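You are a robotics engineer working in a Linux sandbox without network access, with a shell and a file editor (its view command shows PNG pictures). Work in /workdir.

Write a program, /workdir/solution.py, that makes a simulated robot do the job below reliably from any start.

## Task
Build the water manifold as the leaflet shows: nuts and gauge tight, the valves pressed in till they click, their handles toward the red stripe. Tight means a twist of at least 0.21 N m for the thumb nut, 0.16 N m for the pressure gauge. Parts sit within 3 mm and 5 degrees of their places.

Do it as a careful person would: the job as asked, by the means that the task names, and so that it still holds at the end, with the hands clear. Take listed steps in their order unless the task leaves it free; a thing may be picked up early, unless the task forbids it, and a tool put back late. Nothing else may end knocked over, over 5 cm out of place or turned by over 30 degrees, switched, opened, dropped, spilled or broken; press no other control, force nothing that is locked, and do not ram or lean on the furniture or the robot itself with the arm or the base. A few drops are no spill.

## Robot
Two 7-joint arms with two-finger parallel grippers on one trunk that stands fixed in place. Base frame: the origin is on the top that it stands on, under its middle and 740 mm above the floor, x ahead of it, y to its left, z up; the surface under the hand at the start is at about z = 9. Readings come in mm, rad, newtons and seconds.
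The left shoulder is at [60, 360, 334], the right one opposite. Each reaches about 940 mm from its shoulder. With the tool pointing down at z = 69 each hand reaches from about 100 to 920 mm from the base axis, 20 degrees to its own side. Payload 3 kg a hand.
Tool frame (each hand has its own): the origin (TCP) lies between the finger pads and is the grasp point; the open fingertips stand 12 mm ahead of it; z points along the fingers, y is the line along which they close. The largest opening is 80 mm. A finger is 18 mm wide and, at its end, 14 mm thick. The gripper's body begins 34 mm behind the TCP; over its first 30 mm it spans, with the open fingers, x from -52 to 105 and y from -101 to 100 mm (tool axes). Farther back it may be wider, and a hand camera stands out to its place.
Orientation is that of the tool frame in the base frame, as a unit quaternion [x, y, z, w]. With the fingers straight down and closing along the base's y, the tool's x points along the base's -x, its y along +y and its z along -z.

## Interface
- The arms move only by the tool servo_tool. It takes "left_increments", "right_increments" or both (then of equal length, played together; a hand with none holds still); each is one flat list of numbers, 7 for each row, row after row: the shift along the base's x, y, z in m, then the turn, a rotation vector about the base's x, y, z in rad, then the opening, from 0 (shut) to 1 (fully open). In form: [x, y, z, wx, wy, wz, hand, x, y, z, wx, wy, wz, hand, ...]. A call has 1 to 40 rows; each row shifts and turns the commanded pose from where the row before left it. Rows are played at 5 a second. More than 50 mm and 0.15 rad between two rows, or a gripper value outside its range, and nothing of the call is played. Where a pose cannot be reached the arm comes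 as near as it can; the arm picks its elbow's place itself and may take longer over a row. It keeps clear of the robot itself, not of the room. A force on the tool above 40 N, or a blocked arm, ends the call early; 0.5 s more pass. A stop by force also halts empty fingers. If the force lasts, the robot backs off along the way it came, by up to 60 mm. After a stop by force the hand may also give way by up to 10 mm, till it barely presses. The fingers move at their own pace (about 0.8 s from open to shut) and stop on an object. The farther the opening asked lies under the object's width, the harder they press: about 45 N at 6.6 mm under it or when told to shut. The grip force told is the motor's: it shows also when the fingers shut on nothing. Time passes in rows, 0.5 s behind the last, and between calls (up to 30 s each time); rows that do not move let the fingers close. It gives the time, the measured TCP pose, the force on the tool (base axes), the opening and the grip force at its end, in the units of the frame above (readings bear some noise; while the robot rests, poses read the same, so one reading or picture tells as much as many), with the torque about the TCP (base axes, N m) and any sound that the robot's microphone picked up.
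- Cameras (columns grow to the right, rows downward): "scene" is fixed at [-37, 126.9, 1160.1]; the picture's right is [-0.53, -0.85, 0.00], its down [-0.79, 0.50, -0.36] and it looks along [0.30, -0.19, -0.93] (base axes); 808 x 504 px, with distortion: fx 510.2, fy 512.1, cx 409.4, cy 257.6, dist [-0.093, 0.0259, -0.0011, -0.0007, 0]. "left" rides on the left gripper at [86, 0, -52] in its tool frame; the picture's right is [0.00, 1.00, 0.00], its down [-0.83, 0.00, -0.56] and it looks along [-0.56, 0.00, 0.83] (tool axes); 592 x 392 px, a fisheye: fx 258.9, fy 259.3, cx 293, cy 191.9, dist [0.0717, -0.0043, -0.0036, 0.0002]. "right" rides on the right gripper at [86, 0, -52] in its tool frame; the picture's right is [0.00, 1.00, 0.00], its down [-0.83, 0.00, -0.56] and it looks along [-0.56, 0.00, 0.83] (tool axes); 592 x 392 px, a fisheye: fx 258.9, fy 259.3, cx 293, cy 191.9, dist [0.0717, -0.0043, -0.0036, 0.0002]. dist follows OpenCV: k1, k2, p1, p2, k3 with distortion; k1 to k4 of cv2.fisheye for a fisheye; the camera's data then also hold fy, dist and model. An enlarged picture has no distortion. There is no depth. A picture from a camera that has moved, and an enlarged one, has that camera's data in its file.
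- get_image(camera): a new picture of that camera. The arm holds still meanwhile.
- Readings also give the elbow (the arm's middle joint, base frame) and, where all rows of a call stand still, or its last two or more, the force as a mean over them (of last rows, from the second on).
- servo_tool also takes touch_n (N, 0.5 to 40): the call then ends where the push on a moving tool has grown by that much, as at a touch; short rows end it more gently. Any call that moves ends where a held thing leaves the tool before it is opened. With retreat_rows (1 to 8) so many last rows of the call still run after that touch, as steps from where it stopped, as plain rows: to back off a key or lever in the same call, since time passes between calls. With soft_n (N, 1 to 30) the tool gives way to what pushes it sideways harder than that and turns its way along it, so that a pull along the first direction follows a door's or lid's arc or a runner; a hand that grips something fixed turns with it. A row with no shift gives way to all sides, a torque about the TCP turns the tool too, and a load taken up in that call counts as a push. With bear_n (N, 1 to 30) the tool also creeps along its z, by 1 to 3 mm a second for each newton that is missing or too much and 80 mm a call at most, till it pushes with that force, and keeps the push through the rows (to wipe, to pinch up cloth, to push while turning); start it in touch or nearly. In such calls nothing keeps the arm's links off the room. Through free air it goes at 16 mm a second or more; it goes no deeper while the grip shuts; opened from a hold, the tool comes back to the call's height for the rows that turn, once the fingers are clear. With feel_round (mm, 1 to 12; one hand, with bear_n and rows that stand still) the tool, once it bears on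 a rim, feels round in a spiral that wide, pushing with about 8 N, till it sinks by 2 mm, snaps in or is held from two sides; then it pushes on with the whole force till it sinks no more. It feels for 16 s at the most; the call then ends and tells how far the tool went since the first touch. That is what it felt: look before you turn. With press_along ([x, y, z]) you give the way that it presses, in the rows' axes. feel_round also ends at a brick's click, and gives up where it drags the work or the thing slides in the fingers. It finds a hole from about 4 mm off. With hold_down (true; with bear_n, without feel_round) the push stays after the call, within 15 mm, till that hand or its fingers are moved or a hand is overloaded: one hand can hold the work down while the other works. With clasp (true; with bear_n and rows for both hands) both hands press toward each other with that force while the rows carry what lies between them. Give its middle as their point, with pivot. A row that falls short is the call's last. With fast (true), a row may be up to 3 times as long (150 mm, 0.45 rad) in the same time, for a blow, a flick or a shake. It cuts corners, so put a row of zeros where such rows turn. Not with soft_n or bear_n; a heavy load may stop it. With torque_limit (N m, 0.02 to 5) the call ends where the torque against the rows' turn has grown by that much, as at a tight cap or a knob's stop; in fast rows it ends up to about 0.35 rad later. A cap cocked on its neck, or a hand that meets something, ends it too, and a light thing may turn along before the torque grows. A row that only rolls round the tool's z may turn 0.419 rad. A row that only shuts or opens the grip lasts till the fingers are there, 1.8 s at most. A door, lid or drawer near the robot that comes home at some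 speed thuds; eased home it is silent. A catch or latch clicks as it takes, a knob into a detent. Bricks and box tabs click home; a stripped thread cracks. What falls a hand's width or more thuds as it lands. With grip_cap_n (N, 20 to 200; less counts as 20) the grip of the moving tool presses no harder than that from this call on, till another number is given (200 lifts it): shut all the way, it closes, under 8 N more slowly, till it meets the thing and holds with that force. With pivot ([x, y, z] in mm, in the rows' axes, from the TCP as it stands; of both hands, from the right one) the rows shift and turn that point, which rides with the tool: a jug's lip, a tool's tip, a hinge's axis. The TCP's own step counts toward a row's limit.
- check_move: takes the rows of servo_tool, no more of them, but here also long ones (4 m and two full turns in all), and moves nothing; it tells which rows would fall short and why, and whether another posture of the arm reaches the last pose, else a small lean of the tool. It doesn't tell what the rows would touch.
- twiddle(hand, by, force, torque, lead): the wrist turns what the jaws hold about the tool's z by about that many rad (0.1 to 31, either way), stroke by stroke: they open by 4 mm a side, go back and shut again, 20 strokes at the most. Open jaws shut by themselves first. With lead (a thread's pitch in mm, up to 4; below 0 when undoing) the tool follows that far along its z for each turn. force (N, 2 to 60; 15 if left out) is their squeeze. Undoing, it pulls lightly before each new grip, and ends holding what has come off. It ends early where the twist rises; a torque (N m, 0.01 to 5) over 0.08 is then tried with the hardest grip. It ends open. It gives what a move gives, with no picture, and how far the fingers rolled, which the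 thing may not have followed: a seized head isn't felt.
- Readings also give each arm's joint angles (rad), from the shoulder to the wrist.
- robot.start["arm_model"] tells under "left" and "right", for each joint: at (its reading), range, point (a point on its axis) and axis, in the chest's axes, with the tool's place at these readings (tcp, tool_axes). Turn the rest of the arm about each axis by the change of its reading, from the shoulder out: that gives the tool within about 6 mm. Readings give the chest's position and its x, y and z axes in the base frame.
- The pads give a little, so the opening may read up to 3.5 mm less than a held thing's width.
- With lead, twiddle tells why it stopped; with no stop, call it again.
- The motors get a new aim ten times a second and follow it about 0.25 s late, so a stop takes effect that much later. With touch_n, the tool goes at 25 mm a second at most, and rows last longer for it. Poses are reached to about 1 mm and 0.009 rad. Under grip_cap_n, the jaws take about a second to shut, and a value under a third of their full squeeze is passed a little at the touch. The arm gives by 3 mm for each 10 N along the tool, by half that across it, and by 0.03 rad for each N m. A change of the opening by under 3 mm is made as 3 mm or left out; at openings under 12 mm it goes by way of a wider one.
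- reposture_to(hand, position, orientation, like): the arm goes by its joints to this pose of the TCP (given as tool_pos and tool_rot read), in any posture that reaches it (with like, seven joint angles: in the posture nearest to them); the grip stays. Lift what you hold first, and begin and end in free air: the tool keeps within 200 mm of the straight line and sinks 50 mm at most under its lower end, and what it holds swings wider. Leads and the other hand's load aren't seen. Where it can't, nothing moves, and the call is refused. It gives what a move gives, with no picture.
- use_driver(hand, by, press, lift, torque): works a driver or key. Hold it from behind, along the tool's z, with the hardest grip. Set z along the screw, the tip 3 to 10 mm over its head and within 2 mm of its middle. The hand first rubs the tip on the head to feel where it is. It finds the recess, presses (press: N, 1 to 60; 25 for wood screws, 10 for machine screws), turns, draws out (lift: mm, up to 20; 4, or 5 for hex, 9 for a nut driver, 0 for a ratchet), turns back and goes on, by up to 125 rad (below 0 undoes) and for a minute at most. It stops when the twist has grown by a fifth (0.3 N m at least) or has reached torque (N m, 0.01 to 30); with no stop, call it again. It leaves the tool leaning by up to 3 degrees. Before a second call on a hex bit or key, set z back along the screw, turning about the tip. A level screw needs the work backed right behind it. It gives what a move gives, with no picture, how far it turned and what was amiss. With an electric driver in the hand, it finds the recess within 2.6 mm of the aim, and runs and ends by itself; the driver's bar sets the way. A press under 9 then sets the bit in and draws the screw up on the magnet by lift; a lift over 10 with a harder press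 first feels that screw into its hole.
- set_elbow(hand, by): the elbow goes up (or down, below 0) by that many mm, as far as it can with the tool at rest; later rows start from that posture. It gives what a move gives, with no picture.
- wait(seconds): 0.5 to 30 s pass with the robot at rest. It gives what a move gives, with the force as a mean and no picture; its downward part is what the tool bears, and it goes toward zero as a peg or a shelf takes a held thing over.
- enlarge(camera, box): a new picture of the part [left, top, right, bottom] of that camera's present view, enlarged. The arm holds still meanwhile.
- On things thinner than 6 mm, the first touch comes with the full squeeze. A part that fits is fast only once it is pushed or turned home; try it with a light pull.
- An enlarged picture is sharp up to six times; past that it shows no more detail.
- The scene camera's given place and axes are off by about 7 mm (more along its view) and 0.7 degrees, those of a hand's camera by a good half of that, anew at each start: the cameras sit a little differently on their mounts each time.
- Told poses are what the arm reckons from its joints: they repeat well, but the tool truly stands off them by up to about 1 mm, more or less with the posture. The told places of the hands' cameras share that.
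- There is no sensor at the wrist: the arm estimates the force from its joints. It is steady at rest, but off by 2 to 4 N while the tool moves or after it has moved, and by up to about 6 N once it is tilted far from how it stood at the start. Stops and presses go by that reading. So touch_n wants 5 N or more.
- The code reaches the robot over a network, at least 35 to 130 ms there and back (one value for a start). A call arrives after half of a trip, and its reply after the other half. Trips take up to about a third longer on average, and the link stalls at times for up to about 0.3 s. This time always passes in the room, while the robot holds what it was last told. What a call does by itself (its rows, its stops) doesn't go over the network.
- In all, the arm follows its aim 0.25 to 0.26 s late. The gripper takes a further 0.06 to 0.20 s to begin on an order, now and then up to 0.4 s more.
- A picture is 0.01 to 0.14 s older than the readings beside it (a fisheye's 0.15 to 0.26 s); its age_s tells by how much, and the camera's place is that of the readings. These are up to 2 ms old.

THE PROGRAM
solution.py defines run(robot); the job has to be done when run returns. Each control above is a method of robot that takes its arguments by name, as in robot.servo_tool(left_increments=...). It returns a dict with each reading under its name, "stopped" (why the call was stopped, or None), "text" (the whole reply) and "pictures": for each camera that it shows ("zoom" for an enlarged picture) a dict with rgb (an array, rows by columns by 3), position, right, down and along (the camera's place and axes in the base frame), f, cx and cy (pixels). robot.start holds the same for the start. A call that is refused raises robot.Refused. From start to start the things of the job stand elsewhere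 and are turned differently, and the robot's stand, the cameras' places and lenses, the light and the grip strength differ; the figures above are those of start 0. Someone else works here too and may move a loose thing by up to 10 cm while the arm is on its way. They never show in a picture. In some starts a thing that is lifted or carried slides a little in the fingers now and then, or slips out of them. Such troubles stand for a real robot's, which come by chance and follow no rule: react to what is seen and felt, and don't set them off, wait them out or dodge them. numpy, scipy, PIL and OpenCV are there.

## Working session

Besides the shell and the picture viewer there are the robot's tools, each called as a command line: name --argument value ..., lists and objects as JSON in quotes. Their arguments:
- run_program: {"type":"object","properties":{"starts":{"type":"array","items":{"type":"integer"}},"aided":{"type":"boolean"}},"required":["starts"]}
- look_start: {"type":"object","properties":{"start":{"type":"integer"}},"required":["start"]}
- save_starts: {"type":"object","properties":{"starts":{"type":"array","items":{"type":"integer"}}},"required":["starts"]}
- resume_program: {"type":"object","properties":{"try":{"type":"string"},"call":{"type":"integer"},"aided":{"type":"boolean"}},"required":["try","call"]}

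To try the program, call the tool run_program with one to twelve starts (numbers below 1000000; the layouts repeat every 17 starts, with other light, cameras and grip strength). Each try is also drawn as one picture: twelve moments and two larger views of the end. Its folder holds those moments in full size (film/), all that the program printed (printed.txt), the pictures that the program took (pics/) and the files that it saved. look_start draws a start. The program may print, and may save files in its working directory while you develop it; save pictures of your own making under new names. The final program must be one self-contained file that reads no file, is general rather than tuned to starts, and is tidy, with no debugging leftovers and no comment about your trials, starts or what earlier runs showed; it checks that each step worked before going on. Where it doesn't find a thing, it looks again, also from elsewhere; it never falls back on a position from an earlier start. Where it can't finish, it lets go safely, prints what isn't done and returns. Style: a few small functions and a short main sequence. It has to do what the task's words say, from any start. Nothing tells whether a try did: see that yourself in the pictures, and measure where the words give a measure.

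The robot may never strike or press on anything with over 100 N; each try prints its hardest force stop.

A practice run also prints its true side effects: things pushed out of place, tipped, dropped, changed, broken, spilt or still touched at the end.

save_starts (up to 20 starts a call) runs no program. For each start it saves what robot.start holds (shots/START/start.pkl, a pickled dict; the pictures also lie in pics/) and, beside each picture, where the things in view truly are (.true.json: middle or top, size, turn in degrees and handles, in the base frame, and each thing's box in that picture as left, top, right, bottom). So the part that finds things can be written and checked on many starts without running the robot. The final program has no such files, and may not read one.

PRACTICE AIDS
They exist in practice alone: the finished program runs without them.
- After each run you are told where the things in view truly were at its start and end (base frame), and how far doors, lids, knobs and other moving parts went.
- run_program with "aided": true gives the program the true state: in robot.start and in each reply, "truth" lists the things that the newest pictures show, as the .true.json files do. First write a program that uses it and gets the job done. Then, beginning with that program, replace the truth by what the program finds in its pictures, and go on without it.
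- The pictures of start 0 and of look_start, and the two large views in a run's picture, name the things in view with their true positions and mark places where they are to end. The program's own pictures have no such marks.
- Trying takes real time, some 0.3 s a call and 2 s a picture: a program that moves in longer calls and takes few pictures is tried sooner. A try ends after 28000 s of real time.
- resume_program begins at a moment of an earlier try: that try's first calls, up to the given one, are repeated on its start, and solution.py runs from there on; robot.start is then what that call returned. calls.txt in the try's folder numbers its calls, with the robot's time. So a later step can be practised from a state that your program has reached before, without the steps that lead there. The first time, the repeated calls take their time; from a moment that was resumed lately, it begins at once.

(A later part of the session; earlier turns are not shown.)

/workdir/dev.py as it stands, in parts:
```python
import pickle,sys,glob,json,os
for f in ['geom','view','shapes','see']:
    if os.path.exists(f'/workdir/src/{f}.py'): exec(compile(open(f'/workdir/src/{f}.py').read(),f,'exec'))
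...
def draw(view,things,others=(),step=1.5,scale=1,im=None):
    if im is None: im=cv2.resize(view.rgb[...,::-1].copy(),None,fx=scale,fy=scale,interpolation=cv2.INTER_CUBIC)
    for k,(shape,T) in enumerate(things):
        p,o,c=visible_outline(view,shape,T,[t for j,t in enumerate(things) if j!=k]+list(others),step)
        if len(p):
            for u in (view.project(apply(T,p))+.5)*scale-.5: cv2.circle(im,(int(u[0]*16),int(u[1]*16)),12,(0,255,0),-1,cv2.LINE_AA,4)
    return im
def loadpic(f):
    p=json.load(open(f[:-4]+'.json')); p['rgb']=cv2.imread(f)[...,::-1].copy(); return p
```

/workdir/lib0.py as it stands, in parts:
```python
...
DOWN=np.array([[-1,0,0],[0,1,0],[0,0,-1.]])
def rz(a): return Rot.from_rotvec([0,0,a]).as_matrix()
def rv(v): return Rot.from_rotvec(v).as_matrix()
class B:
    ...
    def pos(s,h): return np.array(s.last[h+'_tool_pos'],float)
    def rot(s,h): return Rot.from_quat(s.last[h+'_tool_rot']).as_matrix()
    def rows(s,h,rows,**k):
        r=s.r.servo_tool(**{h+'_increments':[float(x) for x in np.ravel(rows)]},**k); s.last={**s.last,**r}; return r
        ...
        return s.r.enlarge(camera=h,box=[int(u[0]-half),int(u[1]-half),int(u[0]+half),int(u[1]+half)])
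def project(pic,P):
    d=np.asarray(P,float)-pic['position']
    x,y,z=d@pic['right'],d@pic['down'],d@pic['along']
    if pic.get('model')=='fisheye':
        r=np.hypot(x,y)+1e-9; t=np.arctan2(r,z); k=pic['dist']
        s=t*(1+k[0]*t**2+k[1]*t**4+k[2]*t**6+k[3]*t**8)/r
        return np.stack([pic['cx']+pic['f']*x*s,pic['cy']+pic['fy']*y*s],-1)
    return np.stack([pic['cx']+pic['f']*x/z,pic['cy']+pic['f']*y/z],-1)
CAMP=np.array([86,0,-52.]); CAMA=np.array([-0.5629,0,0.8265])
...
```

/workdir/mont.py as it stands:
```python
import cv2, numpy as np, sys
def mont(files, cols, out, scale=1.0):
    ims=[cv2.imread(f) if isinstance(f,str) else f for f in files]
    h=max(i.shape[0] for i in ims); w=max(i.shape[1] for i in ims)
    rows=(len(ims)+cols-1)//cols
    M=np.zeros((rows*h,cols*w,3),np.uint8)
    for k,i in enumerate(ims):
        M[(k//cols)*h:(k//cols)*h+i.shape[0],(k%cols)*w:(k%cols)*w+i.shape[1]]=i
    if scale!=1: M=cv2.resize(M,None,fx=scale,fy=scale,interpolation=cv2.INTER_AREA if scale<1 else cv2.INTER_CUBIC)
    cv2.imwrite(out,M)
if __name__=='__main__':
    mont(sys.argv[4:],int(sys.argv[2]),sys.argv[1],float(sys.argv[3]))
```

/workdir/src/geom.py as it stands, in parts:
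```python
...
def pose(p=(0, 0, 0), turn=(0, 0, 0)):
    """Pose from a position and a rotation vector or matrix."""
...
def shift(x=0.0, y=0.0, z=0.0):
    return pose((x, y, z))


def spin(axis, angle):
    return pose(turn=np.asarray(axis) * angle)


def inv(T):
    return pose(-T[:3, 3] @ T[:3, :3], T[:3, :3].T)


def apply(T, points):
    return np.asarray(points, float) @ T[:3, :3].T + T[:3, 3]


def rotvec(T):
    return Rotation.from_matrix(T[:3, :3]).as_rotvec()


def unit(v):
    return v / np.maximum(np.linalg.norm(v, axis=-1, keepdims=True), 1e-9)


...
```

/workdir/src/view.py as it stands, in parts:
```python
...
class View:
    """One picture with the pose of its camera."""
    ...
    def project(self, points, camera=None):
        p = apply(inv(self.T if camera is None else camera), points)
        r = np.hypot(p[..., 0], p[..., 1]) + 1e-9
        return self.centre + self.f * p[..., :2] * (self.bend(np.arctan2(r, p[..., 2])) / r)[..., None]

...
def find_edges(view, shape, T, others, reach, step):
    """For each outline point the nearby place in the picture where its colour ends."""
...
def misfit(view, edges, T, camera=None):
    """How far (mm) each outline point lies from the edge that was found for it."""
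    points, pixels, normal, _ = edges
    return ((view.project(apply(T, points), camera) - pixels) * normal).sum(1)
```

View /workdir/pics/m1.png

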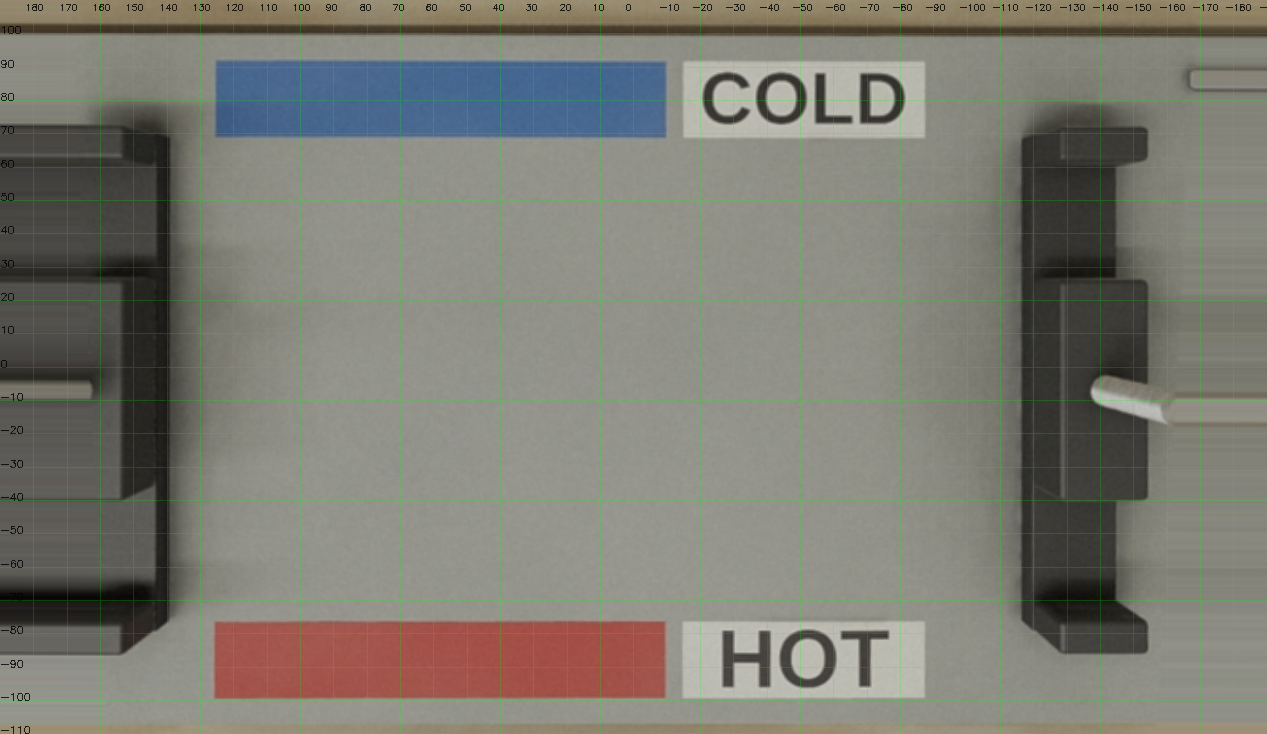

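```bash
cd /workdir; cat > ba.py <<'EOF'
exec(open('dev.py').read())
def bbox(s): return s.points.min(0),s.points.max(0)
def adjust(items,build,dims,poses,mounts,free_pose,free_mount,reaches=(6,4,2,1.2,1),step=3,fixed=(),vsig=None,others=lambda i:[],verbose=True,dsig=5):
    """items: list of (view, pose key, mount key, [carrier T]); dims dict"""
    names=[k for k in dims if k not in fixed]
    vd=[np.zeros(6) for _ in items]
    d0=dict(dims)
    for reach in reaches:
        shape=build(dims); bb=[bbox(s) for s in shape]
        # linear map dims->bbox
        J=[]
        for k in names:
            s2=build({**dims,k:dims[k]+.05}); J.append([(np.array(bbox(s))-np.array(b))/.05 for s,b in zip(s2,bb)])
        J=np.array(J).reshape(len(names),len(shape),2,3)
        E=[]
        for i,it in enumerate(items):
            v,pk,mk=it[:3]; C=it[3] if len(it)>3 else np.eye(4)
            v.T=v.told@mounts[mk]@pose(vd[i][:3],vd[i][3:]); T=C@poses[pk]
            es=[];ow=[]
            for j,s in enumerate(shape):
                if s.colour not in TINTS: continue
                e=find_edges(v,[s],T,[([o for o in shape if o is not s],T)]+others(i),reach,step)
                es.append(e); ow+= [j]*len(e[0])
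            e=[np.concatenate([x[k] for x in es]) for k in range(4)]; ow=np.array(ow,int)
            B=np.array(bb)[ow]; fr=(e[0]-B[:,0])/(B[:,1]-B[:,0])
            E.append((e,ow,fr,C))
        pk_=list(free_pose); mk_=list(free_mount)
        def un(x):
            n=len(names); dd=x[:n]; P=dict(poses); M=dict(mounts)
            for k in pk_:
                q=x[n:n+6]*free_pose[k]; n+=6; P[k]=pose(poses[k][:3,3]+q[:3])@pose(turn=q[3:]/100)@pose(turn=poses[k][:3,:3])
            for k in mk_:
                q=x[n:n+6]; n+=6; M[k]=mounts[k]@pose(q[:3],q[3:]/100)
            V=[vd[i]+x[n+6*i:n+6*i+6]*vsig for i in range(len(items))] if vsig is not None else vd
            return dd,P,M,V
        def res(x,split=False):
            dd,P,M,V=un(x); D=np.tensordot(dd,J,1) if len(names) else np.zeros((len(shape),2,3)); out=[]
            for i,(it,(e,ow,fr,C)) in enumerate(zip(items,E)):
                v,pk,mk=it[:3]
                pts=e[0]+D[ow,0]*(1-fr)+D[ow,1]*fr
                r=misfit(v,(pts,e[1],e[2],e[3]),C@P[pk],v.told@M[mk]@pose(V[i][:3],V[i][3:]))
                if split: out.append(r[e[3]>.5])
                else:
                    c=reach/4; out.append(e[3]*np.sign(r)*c*np.sqrt(np.log1p((r/c)**2))/.5)
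            if split: return out
            out.append(x*.02); out.append((dd+[dims[k]-d0[k] for k in names])/dsig)
            if vsig is not None: out+= [q/vsig for q in V]
            return np.concatenate(out)
        n=len(names)+6*len(pk_)+6*len(mk_)+(6*len(items) if vsig is not None else 0)
        s=least_squares(res,np.zeros(n),max_nfev=8,diff_step=None)
        rs=res(s.x,True)
        dd,poses,mounts,vd=un(s.x); dims=dict(dims)
        for k,q in zip(names,dd): dims[k]+=q
        if verbose: print(reach,'med',np.round([np.median(abs(r)) if len(r) else -1 for r in rs],2))
    for i,it in enumerate(items): it[0].T=it[0].told@mounts[it[2]]@pose(vd[i][:3],vd[i][3:])
    if verbose:
        print({k:round(float(v),2) for k,v in dims.items()})
        for k in pk_: print(k,poses[k][:3,3],np.degrees(rotvec(poses[k])))
        for k in mk_: print(k,mounts[k][:3,3],np.degrees(rotvec(mounts[k])))
    return dims,poses,mounts,vd
EOF
cat > ba1.py <<'EOF'
exec(open('ba.py').read())
L=pickle.load(open('runs/006_start0/log.pkl','rb'))
def build(d):
    g=type('o',(),d); t=g.top; S=[box('blue',(g.s0,g.s1),(g.y0,g.y1),(t-.1,t)),box('red',(-g.s1,-g.s0),(g.y0,g.y1),(t-.1,t))]
    for s in(1,-1):
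        y=(s*g.cy-g.cw/2,s*g.cy+g.cw/2)
        S+=[box('dark',(-g.bx,g.bx),y,(t,g.bh),.5),box('dark',(-g.mx,g.mx),y,(g.bh-2,g.mh),.7),rod('pale',g.sd,(g.mh,g.sz),(0,s*g.cy),bevel=1)]
        S+=[box('dark',(k*g.p0,k*g.p1),y,(g.bh-2,g.ph),.7) for k in(1,-1)]
    return S
dims=dict(top=12,s0=73,s1=95,y0=-20,y1=114,cy=140,cw=24,bx=73,bh=19,mx=31,mh=36,sd=8,sz=72,p0=65,p1=73,ph=38)
items=[(View(e['pic']),'p',e['h']) for e in L if e['tag']=='platez']
poses={'p':shift(336,-88,0)}; mounts={'left':np.eye(4),'right':np.eye(4)}
dims,poses,mounts,vd=adjust(items,build,dims,poses,mounts,{'p':np.array([1,1,0,0,0,1])},mounts,reaches=(8,6,4,2,1.2,1),step=4)
dims,poses,mounts,vd=adjust(items,build,dims,poses,mounts,{'p':np.array([1,1,0,0,0,1])},mounts,reaches=(1.5,1),step=4,vsig=np.array([.5,.5,.5,.001,.001,.001]))
print(np.array(vd)*[1,1,1,1000,1000,1000])
pickle.dump((dims,poses,mounts),open('ba1.pkl','wb'))
mont([draw(items[i][0],[(build(dims),poses['p'])]) for i in (2,4,5)],3,'pics/m1.png')
EOF
time python3 ba1.py
```

```text
8 med [0.14 0.11 0.19 0.23 0.19 0.25 0.27 0.13 0.48 0.25 0.3  0.19 0.52 0.77 0.39 0.22]
6 med [0.11 0.06 0.11 0.09 0.12 0.16 0.17 0.19 0.11 0.09 0.13 0.13 0.14 0.1  0.15 0.12]
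4 med [0.09 0.06 0.1  0.1  0.11 0.13 0.15 0.16 0.09 0.07 0.11 0.12 0.12 0.07 0.12 0.1 ]
2 med [0.09 0.06 0.09 0.1  0.09 0.13 0.13 0.15 0.09 0.06 0.1  0.11 0.11 0.06 0.1  0.09]
1.2 med [0.09 0.05 0.09 0.09 0.09 0.14 0.12 0.15 0.08 0.07 0.09 0.1  0.11 0.06 0.1  0.08]
1 med [0.09 0.05 0.09 0.1  0.09 0.13 0.12 0.16 0.08 0.07 0.09 0.1  0.11 0.06 0.09 0.09]
{'top': 18.55, 's0': 72.56, 's1': 94.89, 'y0': -20.52, 'y1': 113.46, 'cy': 139.51, 'cw': 24.61, 'bx': 72.1, 'bh': 26.53, 'mx': 30.12, 'mh': 44.59, 'sd': 8.57, 'sz': 75.12, 'p0': 63.17, 'p1': 71.93, 'ph': 44.76}
p [340.14 -89.37   0.  ] [ 0.   0.  -0.2]
left [ 0.63 -0.33 -7.65] [0.28 0.08 0.51]
right [ 1.01  3.52 -5.16] [-0.13 -0.32  0.12]
1.5 med [0.07 0.04 0.05 0.06 0.05 0.07 0.05 0.05 0.06 0.05 0.05 0.05 0.07 0.06 0.05 0.05]
1 med [0.06 0.04 0.04 0.04 0.04 0.06 0.04 0.04 0.05 0.04 0.04 0.04 0.07 0.07 0.05 0.05]
{'top': 18.47, 's0': 72.43, 's1': 94.71, 'y0': -20.47, 'y1': 113.26, 'cy': 139.19, 'cw': 24.44, 'bx': 71.96, 'bh': 26.66, 'mx': 30.02, 'mh': 44.65, 'sd': 8.53, 'sz': 74.8, 'p0': 63.03, 'p1': 71.75, 'ph': 44.82}
p [340.1  -89.47   0.  ] [ 0.    0.   -0.04]
left [ 0.64 -0.13 -7.  ] [0.34 0.11 0.37]
right [ 1.05  3.01 -4.58] [-0.2  -0.29 -0.05]
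[[ 0.04  0.12  0.08 -0.2  -0.02 -0.23]
 [-0.11  0.02 -0.11  0.   -0.15 -0.16]
 [-0.11 -0.07 -0.02  0.31 -0.21 -0.13]
 [ 0.08 -0.16  0.06  0.14  0.39  0.44]
 [-0.11 -0.13  0.36 -0.   -0.03 -0.04]
 [ 0.19 -0.04  0.08  0.02  0.14 -0.02]
 [-0.17  0.2  -0.27 -0.14 -0.22 -0.03]
 [ 0.2   0.06 -0.17 -0.13  0.1   0.18]
 [ 0.09 -0.01 -0.12  0.15  0.06  0.06]
 [ 0.01 -0.02  0.12  0.05 -0.04  0.27]
 [-0.14 -0.03  0.19  0.05 -0.14  0.13]
 [ 0.08  0.08 -0.22 -0.14  0.04  0.24]
 [-0.12  0.03 -0.01 -0.29 -0.1  -0.15]
 [-0.01 -0.09 -0.07  0.12  0.02 -0.45]
 [ 0.15 -0.01 -0.06  0.05  0.01 -0.1 ]
 [-0.06  0.06  0.17  0.01  0.15 -0.  ]]
real	0m10.729s
user	0m14.882s
sys	0m0.253s
```

View /workdir/pics/m1.png

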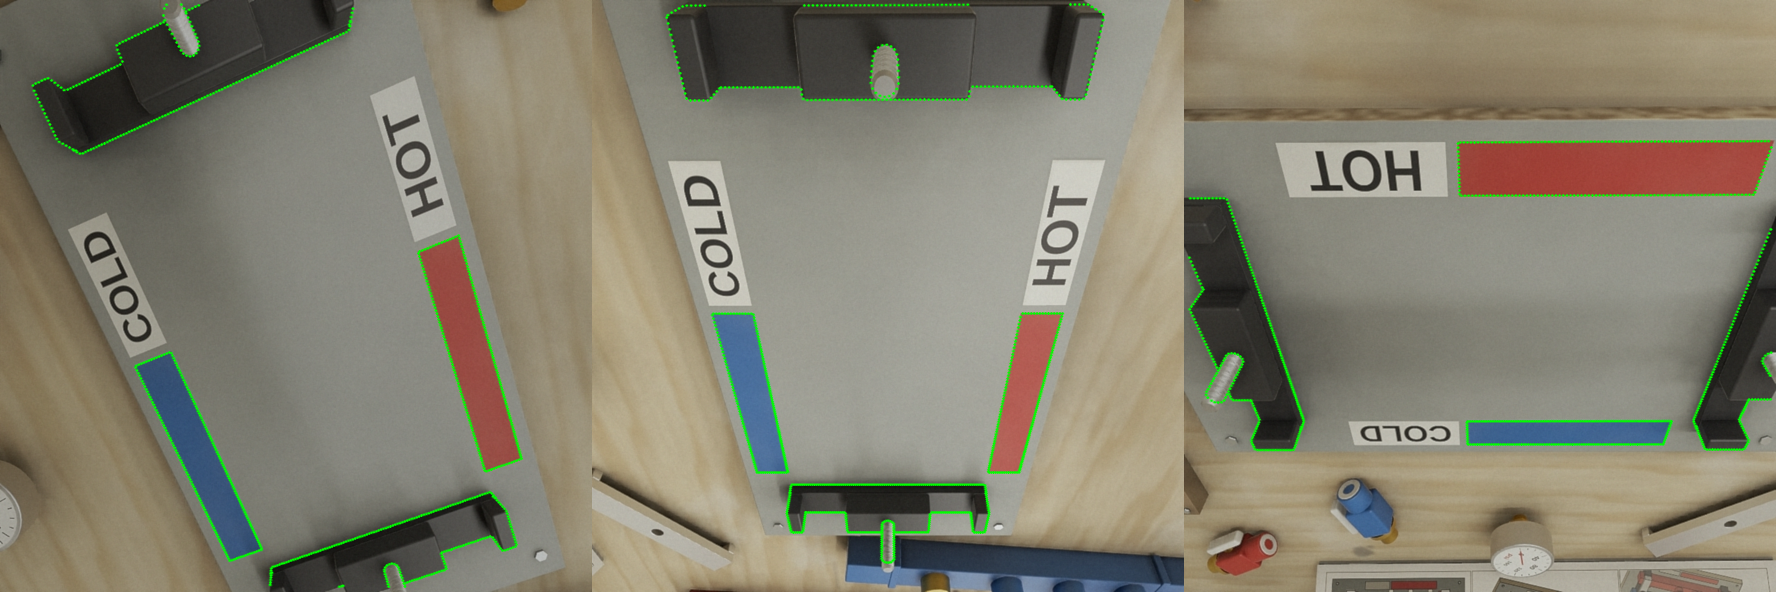

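```bash
cd /workdir; cat > ba2.py <<'EOF'
exec(open('ba.py').read())
_,_,mounts=pickle.load(open('ba1.pkl','rb'))
L=pickle.load(open('runs/006_start0/log.pkl','rb'))
Z5=lambda n:View(loadpic('runs/005_start0/pics/%03d_zoom.png'%n))
ims=[]
def valve(d,c='blue'):
    g=type('o',(),d); b=(-g.bw/2,g.bw/2)
    return [rod('brass',g.sd,(0,g.c0),bevel=1),rod('brass',g.cd,(g.c0,g.b0)),box(c,b,b,(g.b0,g.b1),g.bev),rod(c,g.td,(g.b1,g.t1),bevel=1),
      box('pale',(g.h0,g.h1),(-g.hw/2,g.hw/2),(g.hz0,g.hz1),.8)]
d=dict(sd=15,c0=14,cd=25,b0=18,bw=24,b1=50,td=23,t1=66,h0=18.5,h1=24,hw=12,hz0=16,hz1=52,bev=1.2)
a=np.radians(-159); ax=np.array([np.cos(a),np.sin(a),0]); hx=np.array([np.cos(a+np.pi/2),np.sin(a+np.pi/2),0])
R=np.array([hx,np.cross(ax,hx),ax]).T
T=pose(np.array([522,-194,12])-33.5*ax-6*hx,R)
items=[(Z5(13),'v','right'),(Z5(16),'v','right')]
d,P,_,_=adjust(items,valve,d,{'v':T},mounts,{'v':np.ones(6)},[],reaches=(5,4,3,2,1,.7),step=1,fixed=('bev',))
ims+=[draw(i[0],[(valve(d),P['v'])]) for i in items]
def gauge(d):
    g=type('o',(),d); return [rod('brass',g.sd,(0,g.h0)),rod('brass',g.hd,(g.h0,g.b0)),rod('pale',g.bd,(g.b0,g.b1),bevel=.7)]
items=[(Z5(20),'v','right'),(Z5(23),'v','right')]
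d,P,_,_=adjust(items,gauge,dict(sd=13,h0=10,hd=19,b0=17,bd=50,b1=42),{'v':shift(542,-69)},mounts,{'v':np.array([1,1,0,0,0,0])},[],reaches=(3,2,1,.7),step=1)
ims+=[draw(items[0][0],[(gauge(d),P['v'])])]
def nut(d):
    g=type('o',(),d); return [rod('brass',g.sd,(0,g.b0)),rod('dark',g.bd,(g.b0,g.b1),bevel=.3)]
items=[(Z5(27),'v','right'),(Z5(31),'v','right')]
d,P,_,_=adjust(items,nut,dict(sd=18,b0=6,bd=31,b1=19),{'v':shift(476,-390,20)},mounts,{'v':np.array([1,1,0,0,0,0])},[],reaches=(3,2,1,.7),step=1)
ims+=[draw(items[1][0],[(nut(d),P['v'])])]
def strap(d):
    g=type('o',(),d); y=(-g.w/2,g.w/2); return [box('pale',(-g.l,g.l),y,(g.z0,g.z1)),rod('dark',g.hole,(g.z1,g.z1+.05))]+[box('pale',(s*g.l0,s*g.l),y,(0,g.z0)) for s in(1,-1)]
items=[(Z5(41),'v','left'),(Z5(44),'v','left')]
d,P,_,_=adjust(items,strap,dict(w=24,l=68,l0=63,z0=8,z1=17,hole=10),{'v':shift(527,97)@spin(Z,np.radians(127))},mounts,{'v':np.array([1,1,0,0,0,1])},[],reaches=(3,2,1,.7),step=1)
ims+=[draw(items[1][0],[(strap(d),P['v'])])]
def bar(d,c):
    g=type('o',(),d); x=(-g.w/2,g.w/2)
    S=[box(c,x,(g.y0,g.y1),(0,g.h),.6),rod('brass',g.nd,(g.y1,g.y2),(g.h/2,0),along=1),rod('brass',g.id,(g.y2,g.y3),(g.h/2,0),along=1,bevel=.7)]
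    S+=[box(c,(-g.rw/2,g.rw/2),(y-g.rt/2,y+g.rt/2),(0,g.rh),.4) for y in(g.r0,g.r1)]
    for y in (g.p1,g.p2,g.p3): S+=[rod(c,g.pd,(g.h,g.ph),(0,y),bevel=.5),rod('dark',g.bore,(g.ph,g.ph+.05),(0,y))]
    if c=='blue': S+=[rod('brass',g.gd,(g.h,g.gh),(0,g.pg),bevel=.5),rod('dark',g.gbore,(g.gh,g.gh+.05),(0,g.pg))]
    return S
d=dict(w=32,h=32,y0=-160,y1=160,y2=168,y3=186,nd=27,id=21,rw=38,rt=4,rh=35,r0=-124,r1=124,p1=92,p2=34,p3=-24,pd=27,ph=46,bore=17,gd=23,gh=46,pg=-87,gbore=14)
def barT(x,y,a): return shift(x,y)@spin(Z,np.radians(a+90))@shift(0,-13)
items=[(View(L[i]['pic']),'r','left') for i in(45,55)]
d,P,_,_=adjust(items,lambda d:bar(d,'red'),d,{'r':barT(370,257,-6)},mounts,{'r':np.array([1,1,0,0,0,1])},[],reaches=(8,6,4,3,2,1,.7),step=1.5,fixed=('y0',))
ims+=[draw(i[0],[(bar(d,'red'),P['r'])]) for i in items]
d,P,_,_=adjust(items,lambda d:bar(d,'blue'),d,{'r':barT(205,161,-7)},mounts,{'r':np.array([1,1,0,0,0,1])},[],reaches=(8,6,4,3,2,1,.7),step=1.5,fixed=('y0',),dsig=2)
ims+=[draw(i[0],[(bar(d,'blue'),P['r'])]) for i in items]
mont(ims,3,'pics/m1.png',.9)
EOF
python3 ba2.py | grep -v med
```

```text
{'sd': 15.91, 'c0': 15.31, 'cd': 25.7, 'b0': 19.94, 'bw': 24.42, 'b1': 52.33, 'td': 22.88, 't1': 70.0, 'h0': 17.74, 'h1': 24.93, 'hw': 11.54, 'hz0': 20.7, 'hz1': 56.72, 'bev': 1.2}
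v [ 551.81 -175.93   16.08] [ 78.55 -54.55 -53.73]
{'sd': 6.68, 'h0': 9.65, 'hd': 19.83, 'b0': 21.79, 'bd': 51.52, 'b1': 45.35}
v [541.19 -68.83   0.  ] [0. 0. 0.]
{'sd': 11.48, 'b0': 9.58, 'bd': 32.71, 'b1': 21.89}
v [ 474.76 -389.86   20.  ] [0. 0. 0.]
{'w': 24.96, 'l': 70.19, 'l0': 63.53, 'z0': 11.45, 'z1': 19.87, 'hole': 9.46}
v [526.19  96.91   0.  ] [  0.     0.   127.08]
{'w': 26.41, 'h': 33.6, 'y0': -160.0, 'y1': 164.69, 'y2': 171.5, 'y3': 190.0, 'nd': 27.05, 'id': 20.82, 'rw': 38.34, 'rt': 2.61, 'rh': 29.82, 'r0': -127.05, 'r1': 121.9, 'p1': 96.53, 'p2': 39.0, 'p3': -18.46, 'pd': 28.96, 'ph': 47.41, 'bore': 15.95, 'gd': 23.0, 'gh': 46.0, 'pg': -87.0, 'gbore': 14.0}
r [385.44 257.78   0.  ] [ 0.   0.  83.6]
{'w': 29.93, 'h': 31.79, 'y0': -160.0, 'y1': 164.84, 'y2': 173.3, 'y3': 190.07, 'nd': 27.8, 'id': 20.77, 'rw': 35.67, 'rt': 2.27, 'rh': 30.08, 'r0': -126.06, 'r1': 121.71, 'p1': 95.34, 'p2': 38.11, 'p3': -19.25, 'pd': 28.29, 'ph': 47.52, 'bore': 16.2, 'gd': 25.14, 'gh': 48.01, 'pg': -83.87, 'gbore': 12.18}
r [217.5  157.48   0.  ] [ 0.    0.   82.97]
```

View /workdir/pics/m1.png

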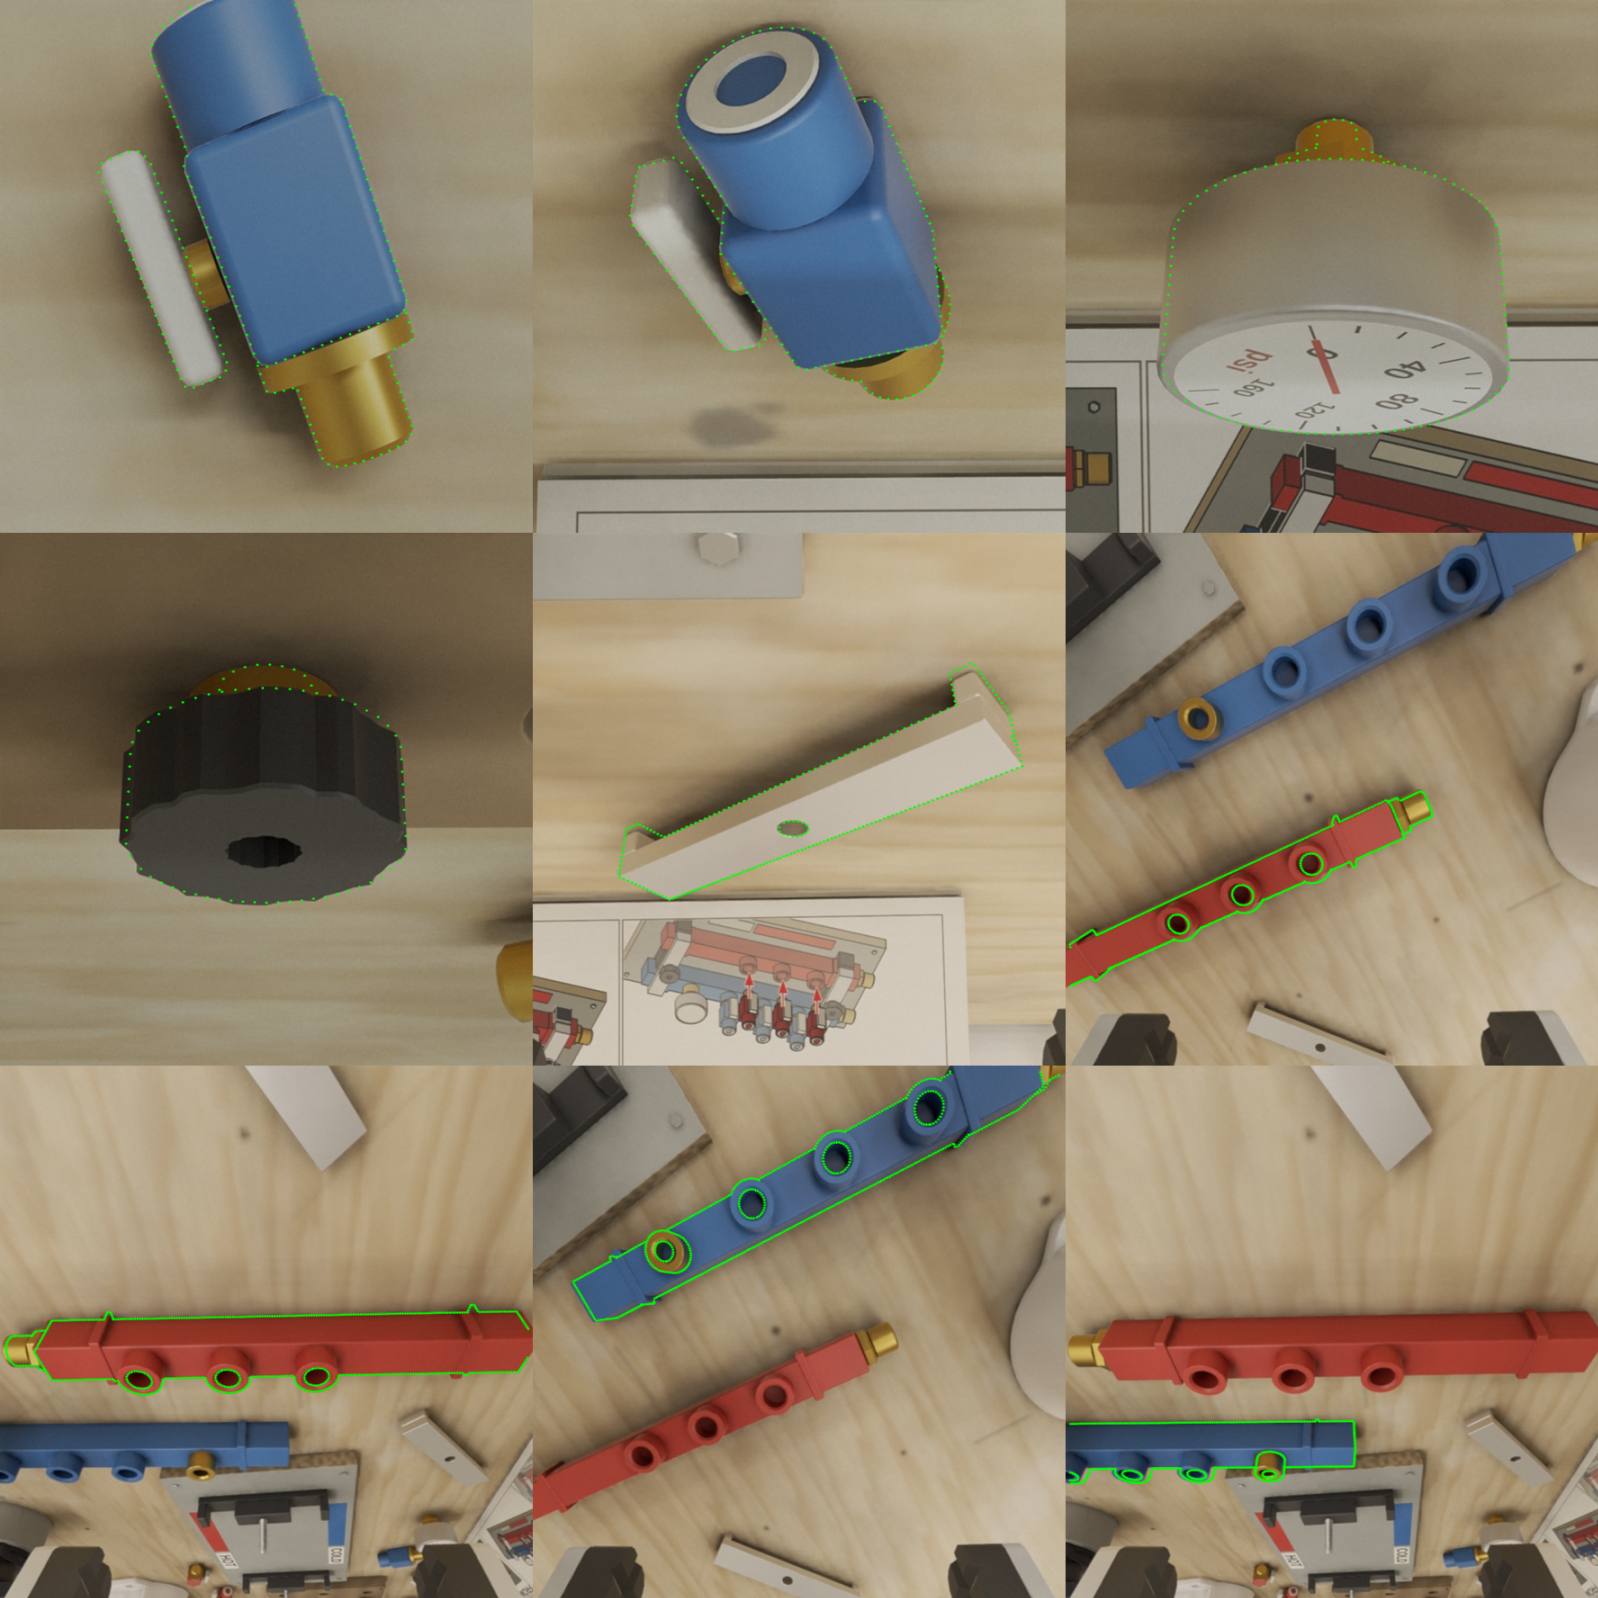

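```bash
cd /workdir; cat > src/kin.py <<'EOF'


# ---------------------------------------------------------------- kinematics


class Chain:
    """The joints of one arm."""

    def __init__(self, model, chest):
        self.at, self.axis = np.array(model["at"]), unit(np.array(model["axis"]) @ chest[:3, :3].T)
        self.point = apply(chest, model["point"])
        self.low, self.high = np.array(model["range"]).T
        self.tool = chest @ pose(model["tcp"], Rotation.from_matrix(np.array(model["tool_axes"]).T).as_matrix())
        self.rest = np.array([0, 0, 0, 2.1, 0, 1.0, (self.low[6] + self.high[6]) / 2])

    def forward(self, q):
        """Tool poses, joint places and joint axes for rows of joint angles."""
        T = np.tile(np.eye(4), (len(q), 1, 1))
        points, axes = [], []
        for axis, point, angle in zip(self.axis, self.point, (q - self.at).T):
            points.append(T[:, :3, :3] @ point + T[:, :3, 3])
            axes.append(T[:, :3, :3] @ axis)
            step = np.tile(np.eye(4), (len(q), 1, 1))
            step[:, :3, :3] = Rotation.from_rotvec(angle[:, None] * axis).as_matrix()
            step[:, :3, 3] = point - step[:, :3, :3] @ point
            T = T @ step
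        return T @ self.tool, np.stack(points, 1), np.stack(axes, 1)

    def follow(self, goals, q, rounds=40):
        """Joint angles near q that reach the goals, and whether they do."""
        q = np.array(q, float)
        for k in range(rounds + 1):
            T, points, axes = self.forward(q)
            turn = Rotation.from_matrix(goals[:, :3, :3] @ T[:, :3, :3].swapaxes(1, 2)).as_rotvec()
            error = np.hstack([(goals - T)[:, :3, 3] / 400, turn])
            if k == rounds:
                return q, np.abs(error).max(1) < 0.003
            J = np.concatenate([np.cross(axes, T[:, None, :3, 3] - points) / 400, axes], 2).swapaxes(1, 2)
            room = np.clip(np.stack([q - self.low, self.high - q]), 0.05, 0.6)
            ease = (k < rounds - 8) * np.clip(
                (self.rest - q) * [.02, 0, .15, 0, .05, 0, .02] + 0.03 * (1 / room[0] - 1 / room[1]), -0.3, 0.3)
            wanted = error[..., None] - J @ ease[..., None]
            move = ease + (J.swapaxes(1, 2) @ np.linalg.solve(J @ J.swapaxes(1, 2) + 1e-3 * np.eye(6), wanted))[..., 0]
            q = np.clip(q + move / np.maximum(1, np.abs(move).max(1, keepdims=True) / 0.4), self.low + .02, self.high - .02)

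    def strain(self, q):
        """How awkward a posture is: far from rest, near a limit or nearly stretched."""
        room = np.minimum(q - self.low, self.high - q)
        return ((q - self.rest) ** 2 @ [.1, .1, .3, .1, .15, .1, .05] + (np.maximum(0.35 - room, 0) ** 2).sum(1) * 25
                + np.maximum(1.0 - q[:, 3], 0) ** 2 * 20)

    def solve(self, goals):
        """The easiest posture for each goal and its strain (inf: out of reach)."""
        goals = np.array(goals).reshape(-1, 4, 4)
        seeds = np.tile(self.rest, (3, len(goals), 1))
        reach = goals[:, :2, 3] - 150 * goals[:, :2, 2] - self.point[0, :2]
        seeds[..., 0] = np.arctan2(reach[:, 1], reach[:, 0]) * self.axis[0, 2]
        seeds[..., 6] += np.array([-2.0, 0, 2.0])[:, None]
        q, reached = self.follow(np.tile(goals, (3, 1, 1)), seeds.reshape(-1, 7))
        strain = np.where(reached, self.strain(q), np.inf).reshape(3, -1)
        return q.reshape(3, -1, 7)[strain.argmin(0), np.arange(len(goals))], strain.min(0)
EOF
sed -i "s/\['geom','view','shapes','see'\]/['geom','view','kin','shapes','see']/" dev.py
cat > t1.py <<'EOF'
import pickle,time
LOG=[]
def snap(b,h,tag,target=None,half=60):
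    r=b.r.get_image(camera=h) if target is None else None
    if target is not None:
        pic=b.r.start['pictures'][h]; v=View(pic); T0=pose(b.r.start[h+'_tool_pos'],Rot.from_quat(b.r.start[h+'_tool_rot']).as_matrix())
        u=v.project(np.array(target,float),pose(b.pos(h),b.rot(h))@inv(T0)@v.T)
        r=b.r.enlarge(camera=h,box=[int(max(0,u[0]-half)),int(max(0,u[1]-half)),int(min(592,u[0]+half)),int(min(392,u[1]+half))])
    p=list(r['pictures'].values())[0]
    LOG.append(dict(tag=tag,h=h,pic=p,read={k:v for k,v in b.last.items() if k not in('pictures','text','truth')}))
def go(b,h,p,R):
    q,s=b.ch[h].solve(pose(p,R))
    if not np.isfinite(s[0]) or s[0]>4: print('skip',p,s); return False
    t=b.last['time_s']
    try: r=b.r.reposture_to(hand=h,position=[float(x) for x in p],orientation=[float(x) for x in Rot.from_matrix(R).as_quat()],like=[float(x) for x in q[0]])
    except b.r.Refused as e: print('refused',e); return False
    b.last={**b.last,**r}
    if b.v: print('go %.1fs'%(r['time_s']-t),np.round(b.pos(h)-p,1),np.round(np.array(r[h+'_joint angles'])-q[0],2),r['stopped'])
    b.last={**b.last,**b.r.wait(seconds=.5)}
    return True
def look(b,h,target,dist,yaw,pitch,size,tag,aim=.2):
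    R=rz(yaw)@rv([0,pitch,0])@DOWN
    p=np.array(target,float)-dist*(R@rv([0,aim,0])@CAMA)-R@CAMP
    if go(b,h,p,R): snap(b,h,tag,target,259*size/dist)
def probe(b,h,x,y,z,yaw=0):
    b.move(h,[x,y,130],rz(yaw)@DOWN,g=0); b.move(h,[x,y,z+12+8])
    f0=b.rows(h,[[0]*7]*3)[h+'_contact_force'][2]
    r=b.rows(h,[[0,0,-.0005,0,0,0,0]]*30,touch_n=6)
    r2=b.rows(h,[[0]*7]*3); z1=b.pos(h)[2]; f1=r2[h+'_contact_force'][2]
    print('probe',h,x,y,'z',z1-12,'f',f0,f1,r['stopped'],r[h+'_tool_pos'][2]-12)
    b.move(h,[x,y,130])
def run(robot):
    b=B(robot); s=robot.start; b.v=True
    b.ch={h:Chain(s['arm_model'][h],pose(s['chest position'],np.array(s['chest axes']).T)) for h in('left','right')}
    go(b,'left',[450,450,300],DOWN)
    h='right'
    for x,y,z in((340,-100,18),(330,-285,0),(500,-540,0),(340,-250,18),(360,-229,44),(340,-229,75)): probe(b,h,x,y,z,1.57 if y==-250 else 0) if y!=-250 else 0
    probe(b,h,386.5,-229,26,1.57)
    probe(b,h,330,-460,20)
    b.move(h,[400,-300,200],g=1)
    for yaw,pitch,d in((0,.3,170),(1.5,0,170),(-1.5,0,170),(2.5,-.1,200),(0,-.3,150)):
        look(b,h,[522,-194,12],d,yaw,pitch,45,'valve')
    b.v=False
    for yaw,pitch,d in((0,.3,170),(1.5,-.4,220),(-1.5,-.4,220)):
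        look(b,h,[542,-69,25],d,yaw,pitch,40,'gauge')
    for yaw,pitch,d in((0,.3,150),(1.5,-.4,200),(-1.5,-.4,200)):
        look(b,h,[476,-390,30],d,yaw,pitch,30,'nut')
    for h,s in(('right',1),('left',-1)):
        for y in(50,-229):
            for yaw,pitch,d in((1.57*s,.3,190),(0,-.2,230)): look(b,h,[340,y,40],d,yaw,pitch,85,'platez')
        look(b,h,[340,-90,15],450,0,.3,170,'platez')
        go(b,h,[450,-450*s,300],DOWN)
    h='left'
    for yaw,pitch,d in((.65,.3,190),(-.9,0,200),(-.9,-.4,230),(2.2,0,200)): look(b,h,[527,97,9],d,yaw,pitch,80,'strap')
    for t in([450,248,30],[290,265,30],[290,152,30],[140,170,30]):
        for yaw,pitch,d in((-1.67,.3,200),(-1.67,-.3,230),(3.0,0,220),(1.45,-.1,220),(0,.3,200)): look(b,h,t,d,yaw,pitch,110,'bar')
    pickle.dump(LOG,open('log.pkl','wb'))
EOF
cat src/geom.py src/view.py src/kin.py > solution.py; sed 's/def project(pic/def project0(pic/' lib0.py >> solution.py; cat t1.py >> solution.py
```

```text
(no output)
```

run_program --starts '[0]'

```text
start 0: the program ran to its end; ended at 233 s after 152 calls; force stops 3, the hardest at 210 N; side effects: none; picture: runs/007_start0/film.png
truly, at the start (base frame, mm): hot water manifold middle [370.0, 257.0, 23.0], turned -6.0 degrees; cold water manifold middle [205.0, 161.0, 23.0], turned -7.0 degrees; clamp strap middle [382.0, 422.0, 9.0], turned -145.0 degrees; clamp strap middle [527.0, 97.0, 9.0], turned 37.0 degrees; hot outlet valve middle [202.0, -362.0, 12.0], turned 67.0 degrees; hot outlet valve middle [191.0, -231.0, 12.0], turned -109.0 degrees; hot outlet valve middle [576.0, -316.0, 12.0], turned 119.0 degrees; cold outlet valve middle [210.0, -490.0, 12.0], turned -107.0 degrees; cold outlet valve middle [522.0, -194.0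, 12.0], turned -159.0 degrees; cold outlet valve middle [578.0, -493.0, 12.0], turned -16.0 degrees; thumb nut middle [476.0, -390.0, 30.0], turned -97.0 degrees; thumb nut middle [382.0, -434.0, 30.0], turned -70.0 degrees; pressure gauge middle [542.0, -69.0, 21.0], turned -37.0 degrees; manifold leaflet middle [702.0, -41.0, 133.0], turned -89.0 degrees
truly, at the end (base frame, mm): hot water manifold middle [370.0, 257.0, 23.0], turned -6.0 degrees; cold water manifold middle [205.0, 161.0, 23.0], turned -7.0 degrees; clamp strap middle [382.0, 422.0, 9.0], turned -145.0 degrees; clamp strap middle [527.0, 97.0, 9.0], turned 37.0 degrees; hot outlet valve middle [202.0, -362.0, 12.0], turned 67.0 degrees; hot outlet valve middle [191.0, -231.0, 12.0], turned -109.0 degrees; hot outlet valve middle [576.0, -316.0, 12.0], turned 119.0 degrees; cold outlet valve middle [210.0, -490.0, 12.0], turned -107.0 degrees; cold outlet valve middle [522.0, -194.0, 12.0], turned -159.0 degrees; cold outlet valve middle [578.0, -493.0, 12.0], turned -16.0 degrees; thumb nut middle [476.0, -390.0, 30.0], turned -97.0 degrees; thumb nut middle [382.0, -434.0, 30.0], turned -70.0 degrees; pressure gauge middle [542.0, -69.0, 21.0], turned -37.0 degrees
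go 2.1s [-0.4 -0.1  0. ] [ 0.01 -0.   -0.01  0.   -0.   -0.    0.  ] None
probe right 340 -100 z 18.1 f -0.1 0.7 stopped in row 17 (right hand): the force on the tool changed by as much as was asked; the commanded pose now lies on the row's line, as far along as the tool got 18.1
probe right 330 -285 z 33.6 f 1.1 0.5 stopped in row 6 (right hand): the force on the tool changed by as much as was asked; the commanded pose now lies on the row's line, as far along as the tool got 33.7
probe right 500 -540 z 20.5 f -1.5 -1.1 stopped in row 4 (right hand): the force on the tool changed by as much as was asked; the commanded pose now lies on the row's line, as far along as the tool got 20.5
probe right 360 -229 z 44.3 f 0.2 -0.3 stopped in row 17 (right hand): the force on the tool changed by as much as was asked; the commanded pose now lies on the row's line, as far along as the tool got 44.3
probe right 340 -229 z 80.1 f -0.3 2.4 stopped in row 9 (right hand): the force on the tool changed by as much as was asked; the commanded pose now lies on the row's line, as far along as the tool got 80.1
probe right 386.5 -229 z 44.0 f 4.2 3.1 stopped in row 4 (right hand): the force on the tool changed by as much as was asked; the commanded pose now lies on the row's line, as far along as the tool got 44.0
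probe right 330 -460 z 20.5 f 1.2 0.4 stopped in row 18 (right hand): the force on the tool changed by as much as was asked; the commanded pose now lies on the row's line, as far along as the tool got 20.5
go 3.1s [-0.1 -0.2 -0.7] [-0.  0.  0. -0.  0.  0.  0.] None
go 2.7s [0.5 0.1 0.4] [-0.02  0.    0.02 -0.   -0.01  0.    0.  ] None
go 4.8s [-0.1 -0.4  0.3] [ 0.01 -0.   -0.01  0.    0.01  0.   -0.01] None
go 6.3s [-0.2  0.3 -0.5] [-0.02  0.    0.02 -0.   -0.01  0.    0.01] None
go 4.8s [-0.  -0.2 -0.1] [ 0.   -0.   -0.    0.    0.01  0.   -0.01] None
refused it found no way there; nothing moved
skip [ 472.90772773 -346.39457007  155.23361781] [inf]
skip [ 305.1495309 -229.         196.2171004] [inf]
skip [294.97899582 315.02487871 181.95742418] [inf]
skip [289.25299171 265.10648345 180.80831844] [inf]
skip [288.27621755 250.79932029 180.13023526] [inf]
skip [294.97899582 202.02487871 181.95742418] [inf]
skip [144.97899582 220.02487871 181.95742418] [inf]
skip [139.25299171 170.10648345 180.80831844] [inf]
skip [138.27621755 155.79932029 180.13023526] [inf]
skip [187.24268403 170.         153.94588941] [inf]
```

```bash
cd /workdir; head -32 runs/007_start0/printed.txt
```

```text
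go 2.1s [-0.4 -0.1  0. ] [ 0.01 -0.   -0.01  0.   -0.   -0.    0.  ] None
probe right 340 -100 z 18.1 f -0.1 0.7 stopped in row 17 (right hand): the force on the tool changed by as much as was asked; the commanded pose now lies on the row's line, as far along as the tool got 18.1
probe right 330 -285 z 33.6 f 1.1 0.5 stopped in row 6 (right hand): the force on the tool changed by as much as was asked; the commanded pose now lies on the row's line, as far along as the tool got 33.7
probe right 500 -540 z 20.5 f -1.5 -1.1 stopped in row 4 (right hand): the force on the tool changed by as much as was asked; the commanded pose now lies on the row's line, as far along as the tool got 20.5
probe right 360 -229 z 44.3 f 0.2 -0.3 stopped in row 17 (right hand): the force on the tool changed by as much as was asked; the commanded pose now lies on the row's line, as far along as the tool got 44.3
probe right 340 -229 z 80.1 f -0.3 2.4 stopped in row 9 (right hand): the force on the tool changed by as much as was asked; the commanded pose now lies on the row's line, as far along as the tool got 80.1
probe right 386.5 -229 z 44.0 f 4.2 3.1 stopped in row 4 (right hand): the force on the tool changed by as much as was asked; the commanded pose now lies on the row's line, as far along as the tool got 44.0
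probe right 330 -460 z 20.5 f 1.2 0.4 stopped in row 18 (right hand): the force on the tool changed by as much as was asked; the commanded pose now lies on the row's line, as far along as the tool got 20.5
go 3.1s [-0.1 -0.2 -0.7] [-0.  0.  0. -0.  0.  0.  0.] None
go 2.7s [0.5 0.1 0.4] [-0.02  0.    0.02 -0.   -0.01  0.    0.  ] None
go 4.8s [-0.1 -0.4  0.3] [ 0.01 -0.   -0.01  0.    0.01  0.   -0.01] None
go 6.3s [-0.2  0.3 -0.5] [-0.02  0.    0.02 -0.   -0.01  0.    0.01] None
go 4.8s [-0.  -0.2 -0.1] [ 0.   -0.   -0.    0.    0.01  0.   -0.01] None
refused it found no way there; nothing moved
skip [ 472.90772773 -346.39457007  155.23361781] [inf]
skip [ 305.1495309 -229.         196.2171004] [inf]
skip [294.97899582 315.02487871 181.95742418] [inf]
skip [289.25299171 265.10648345 180.80831844] [inf]
skip [288.27621755 250.79932029 180.13023526] [inf]
skip [294.97899582 202.02487871 181.95742418] [inf]
skip [144.97899582 220.02487871 181.95742418] [inf]
skip [139.25299171 170.10648345 180.80831844] [inf]
skip [138.27621755 155.79932029 180.13023526] [inf]
skip [187.24268403 170.         153.94588941] [inf]
```

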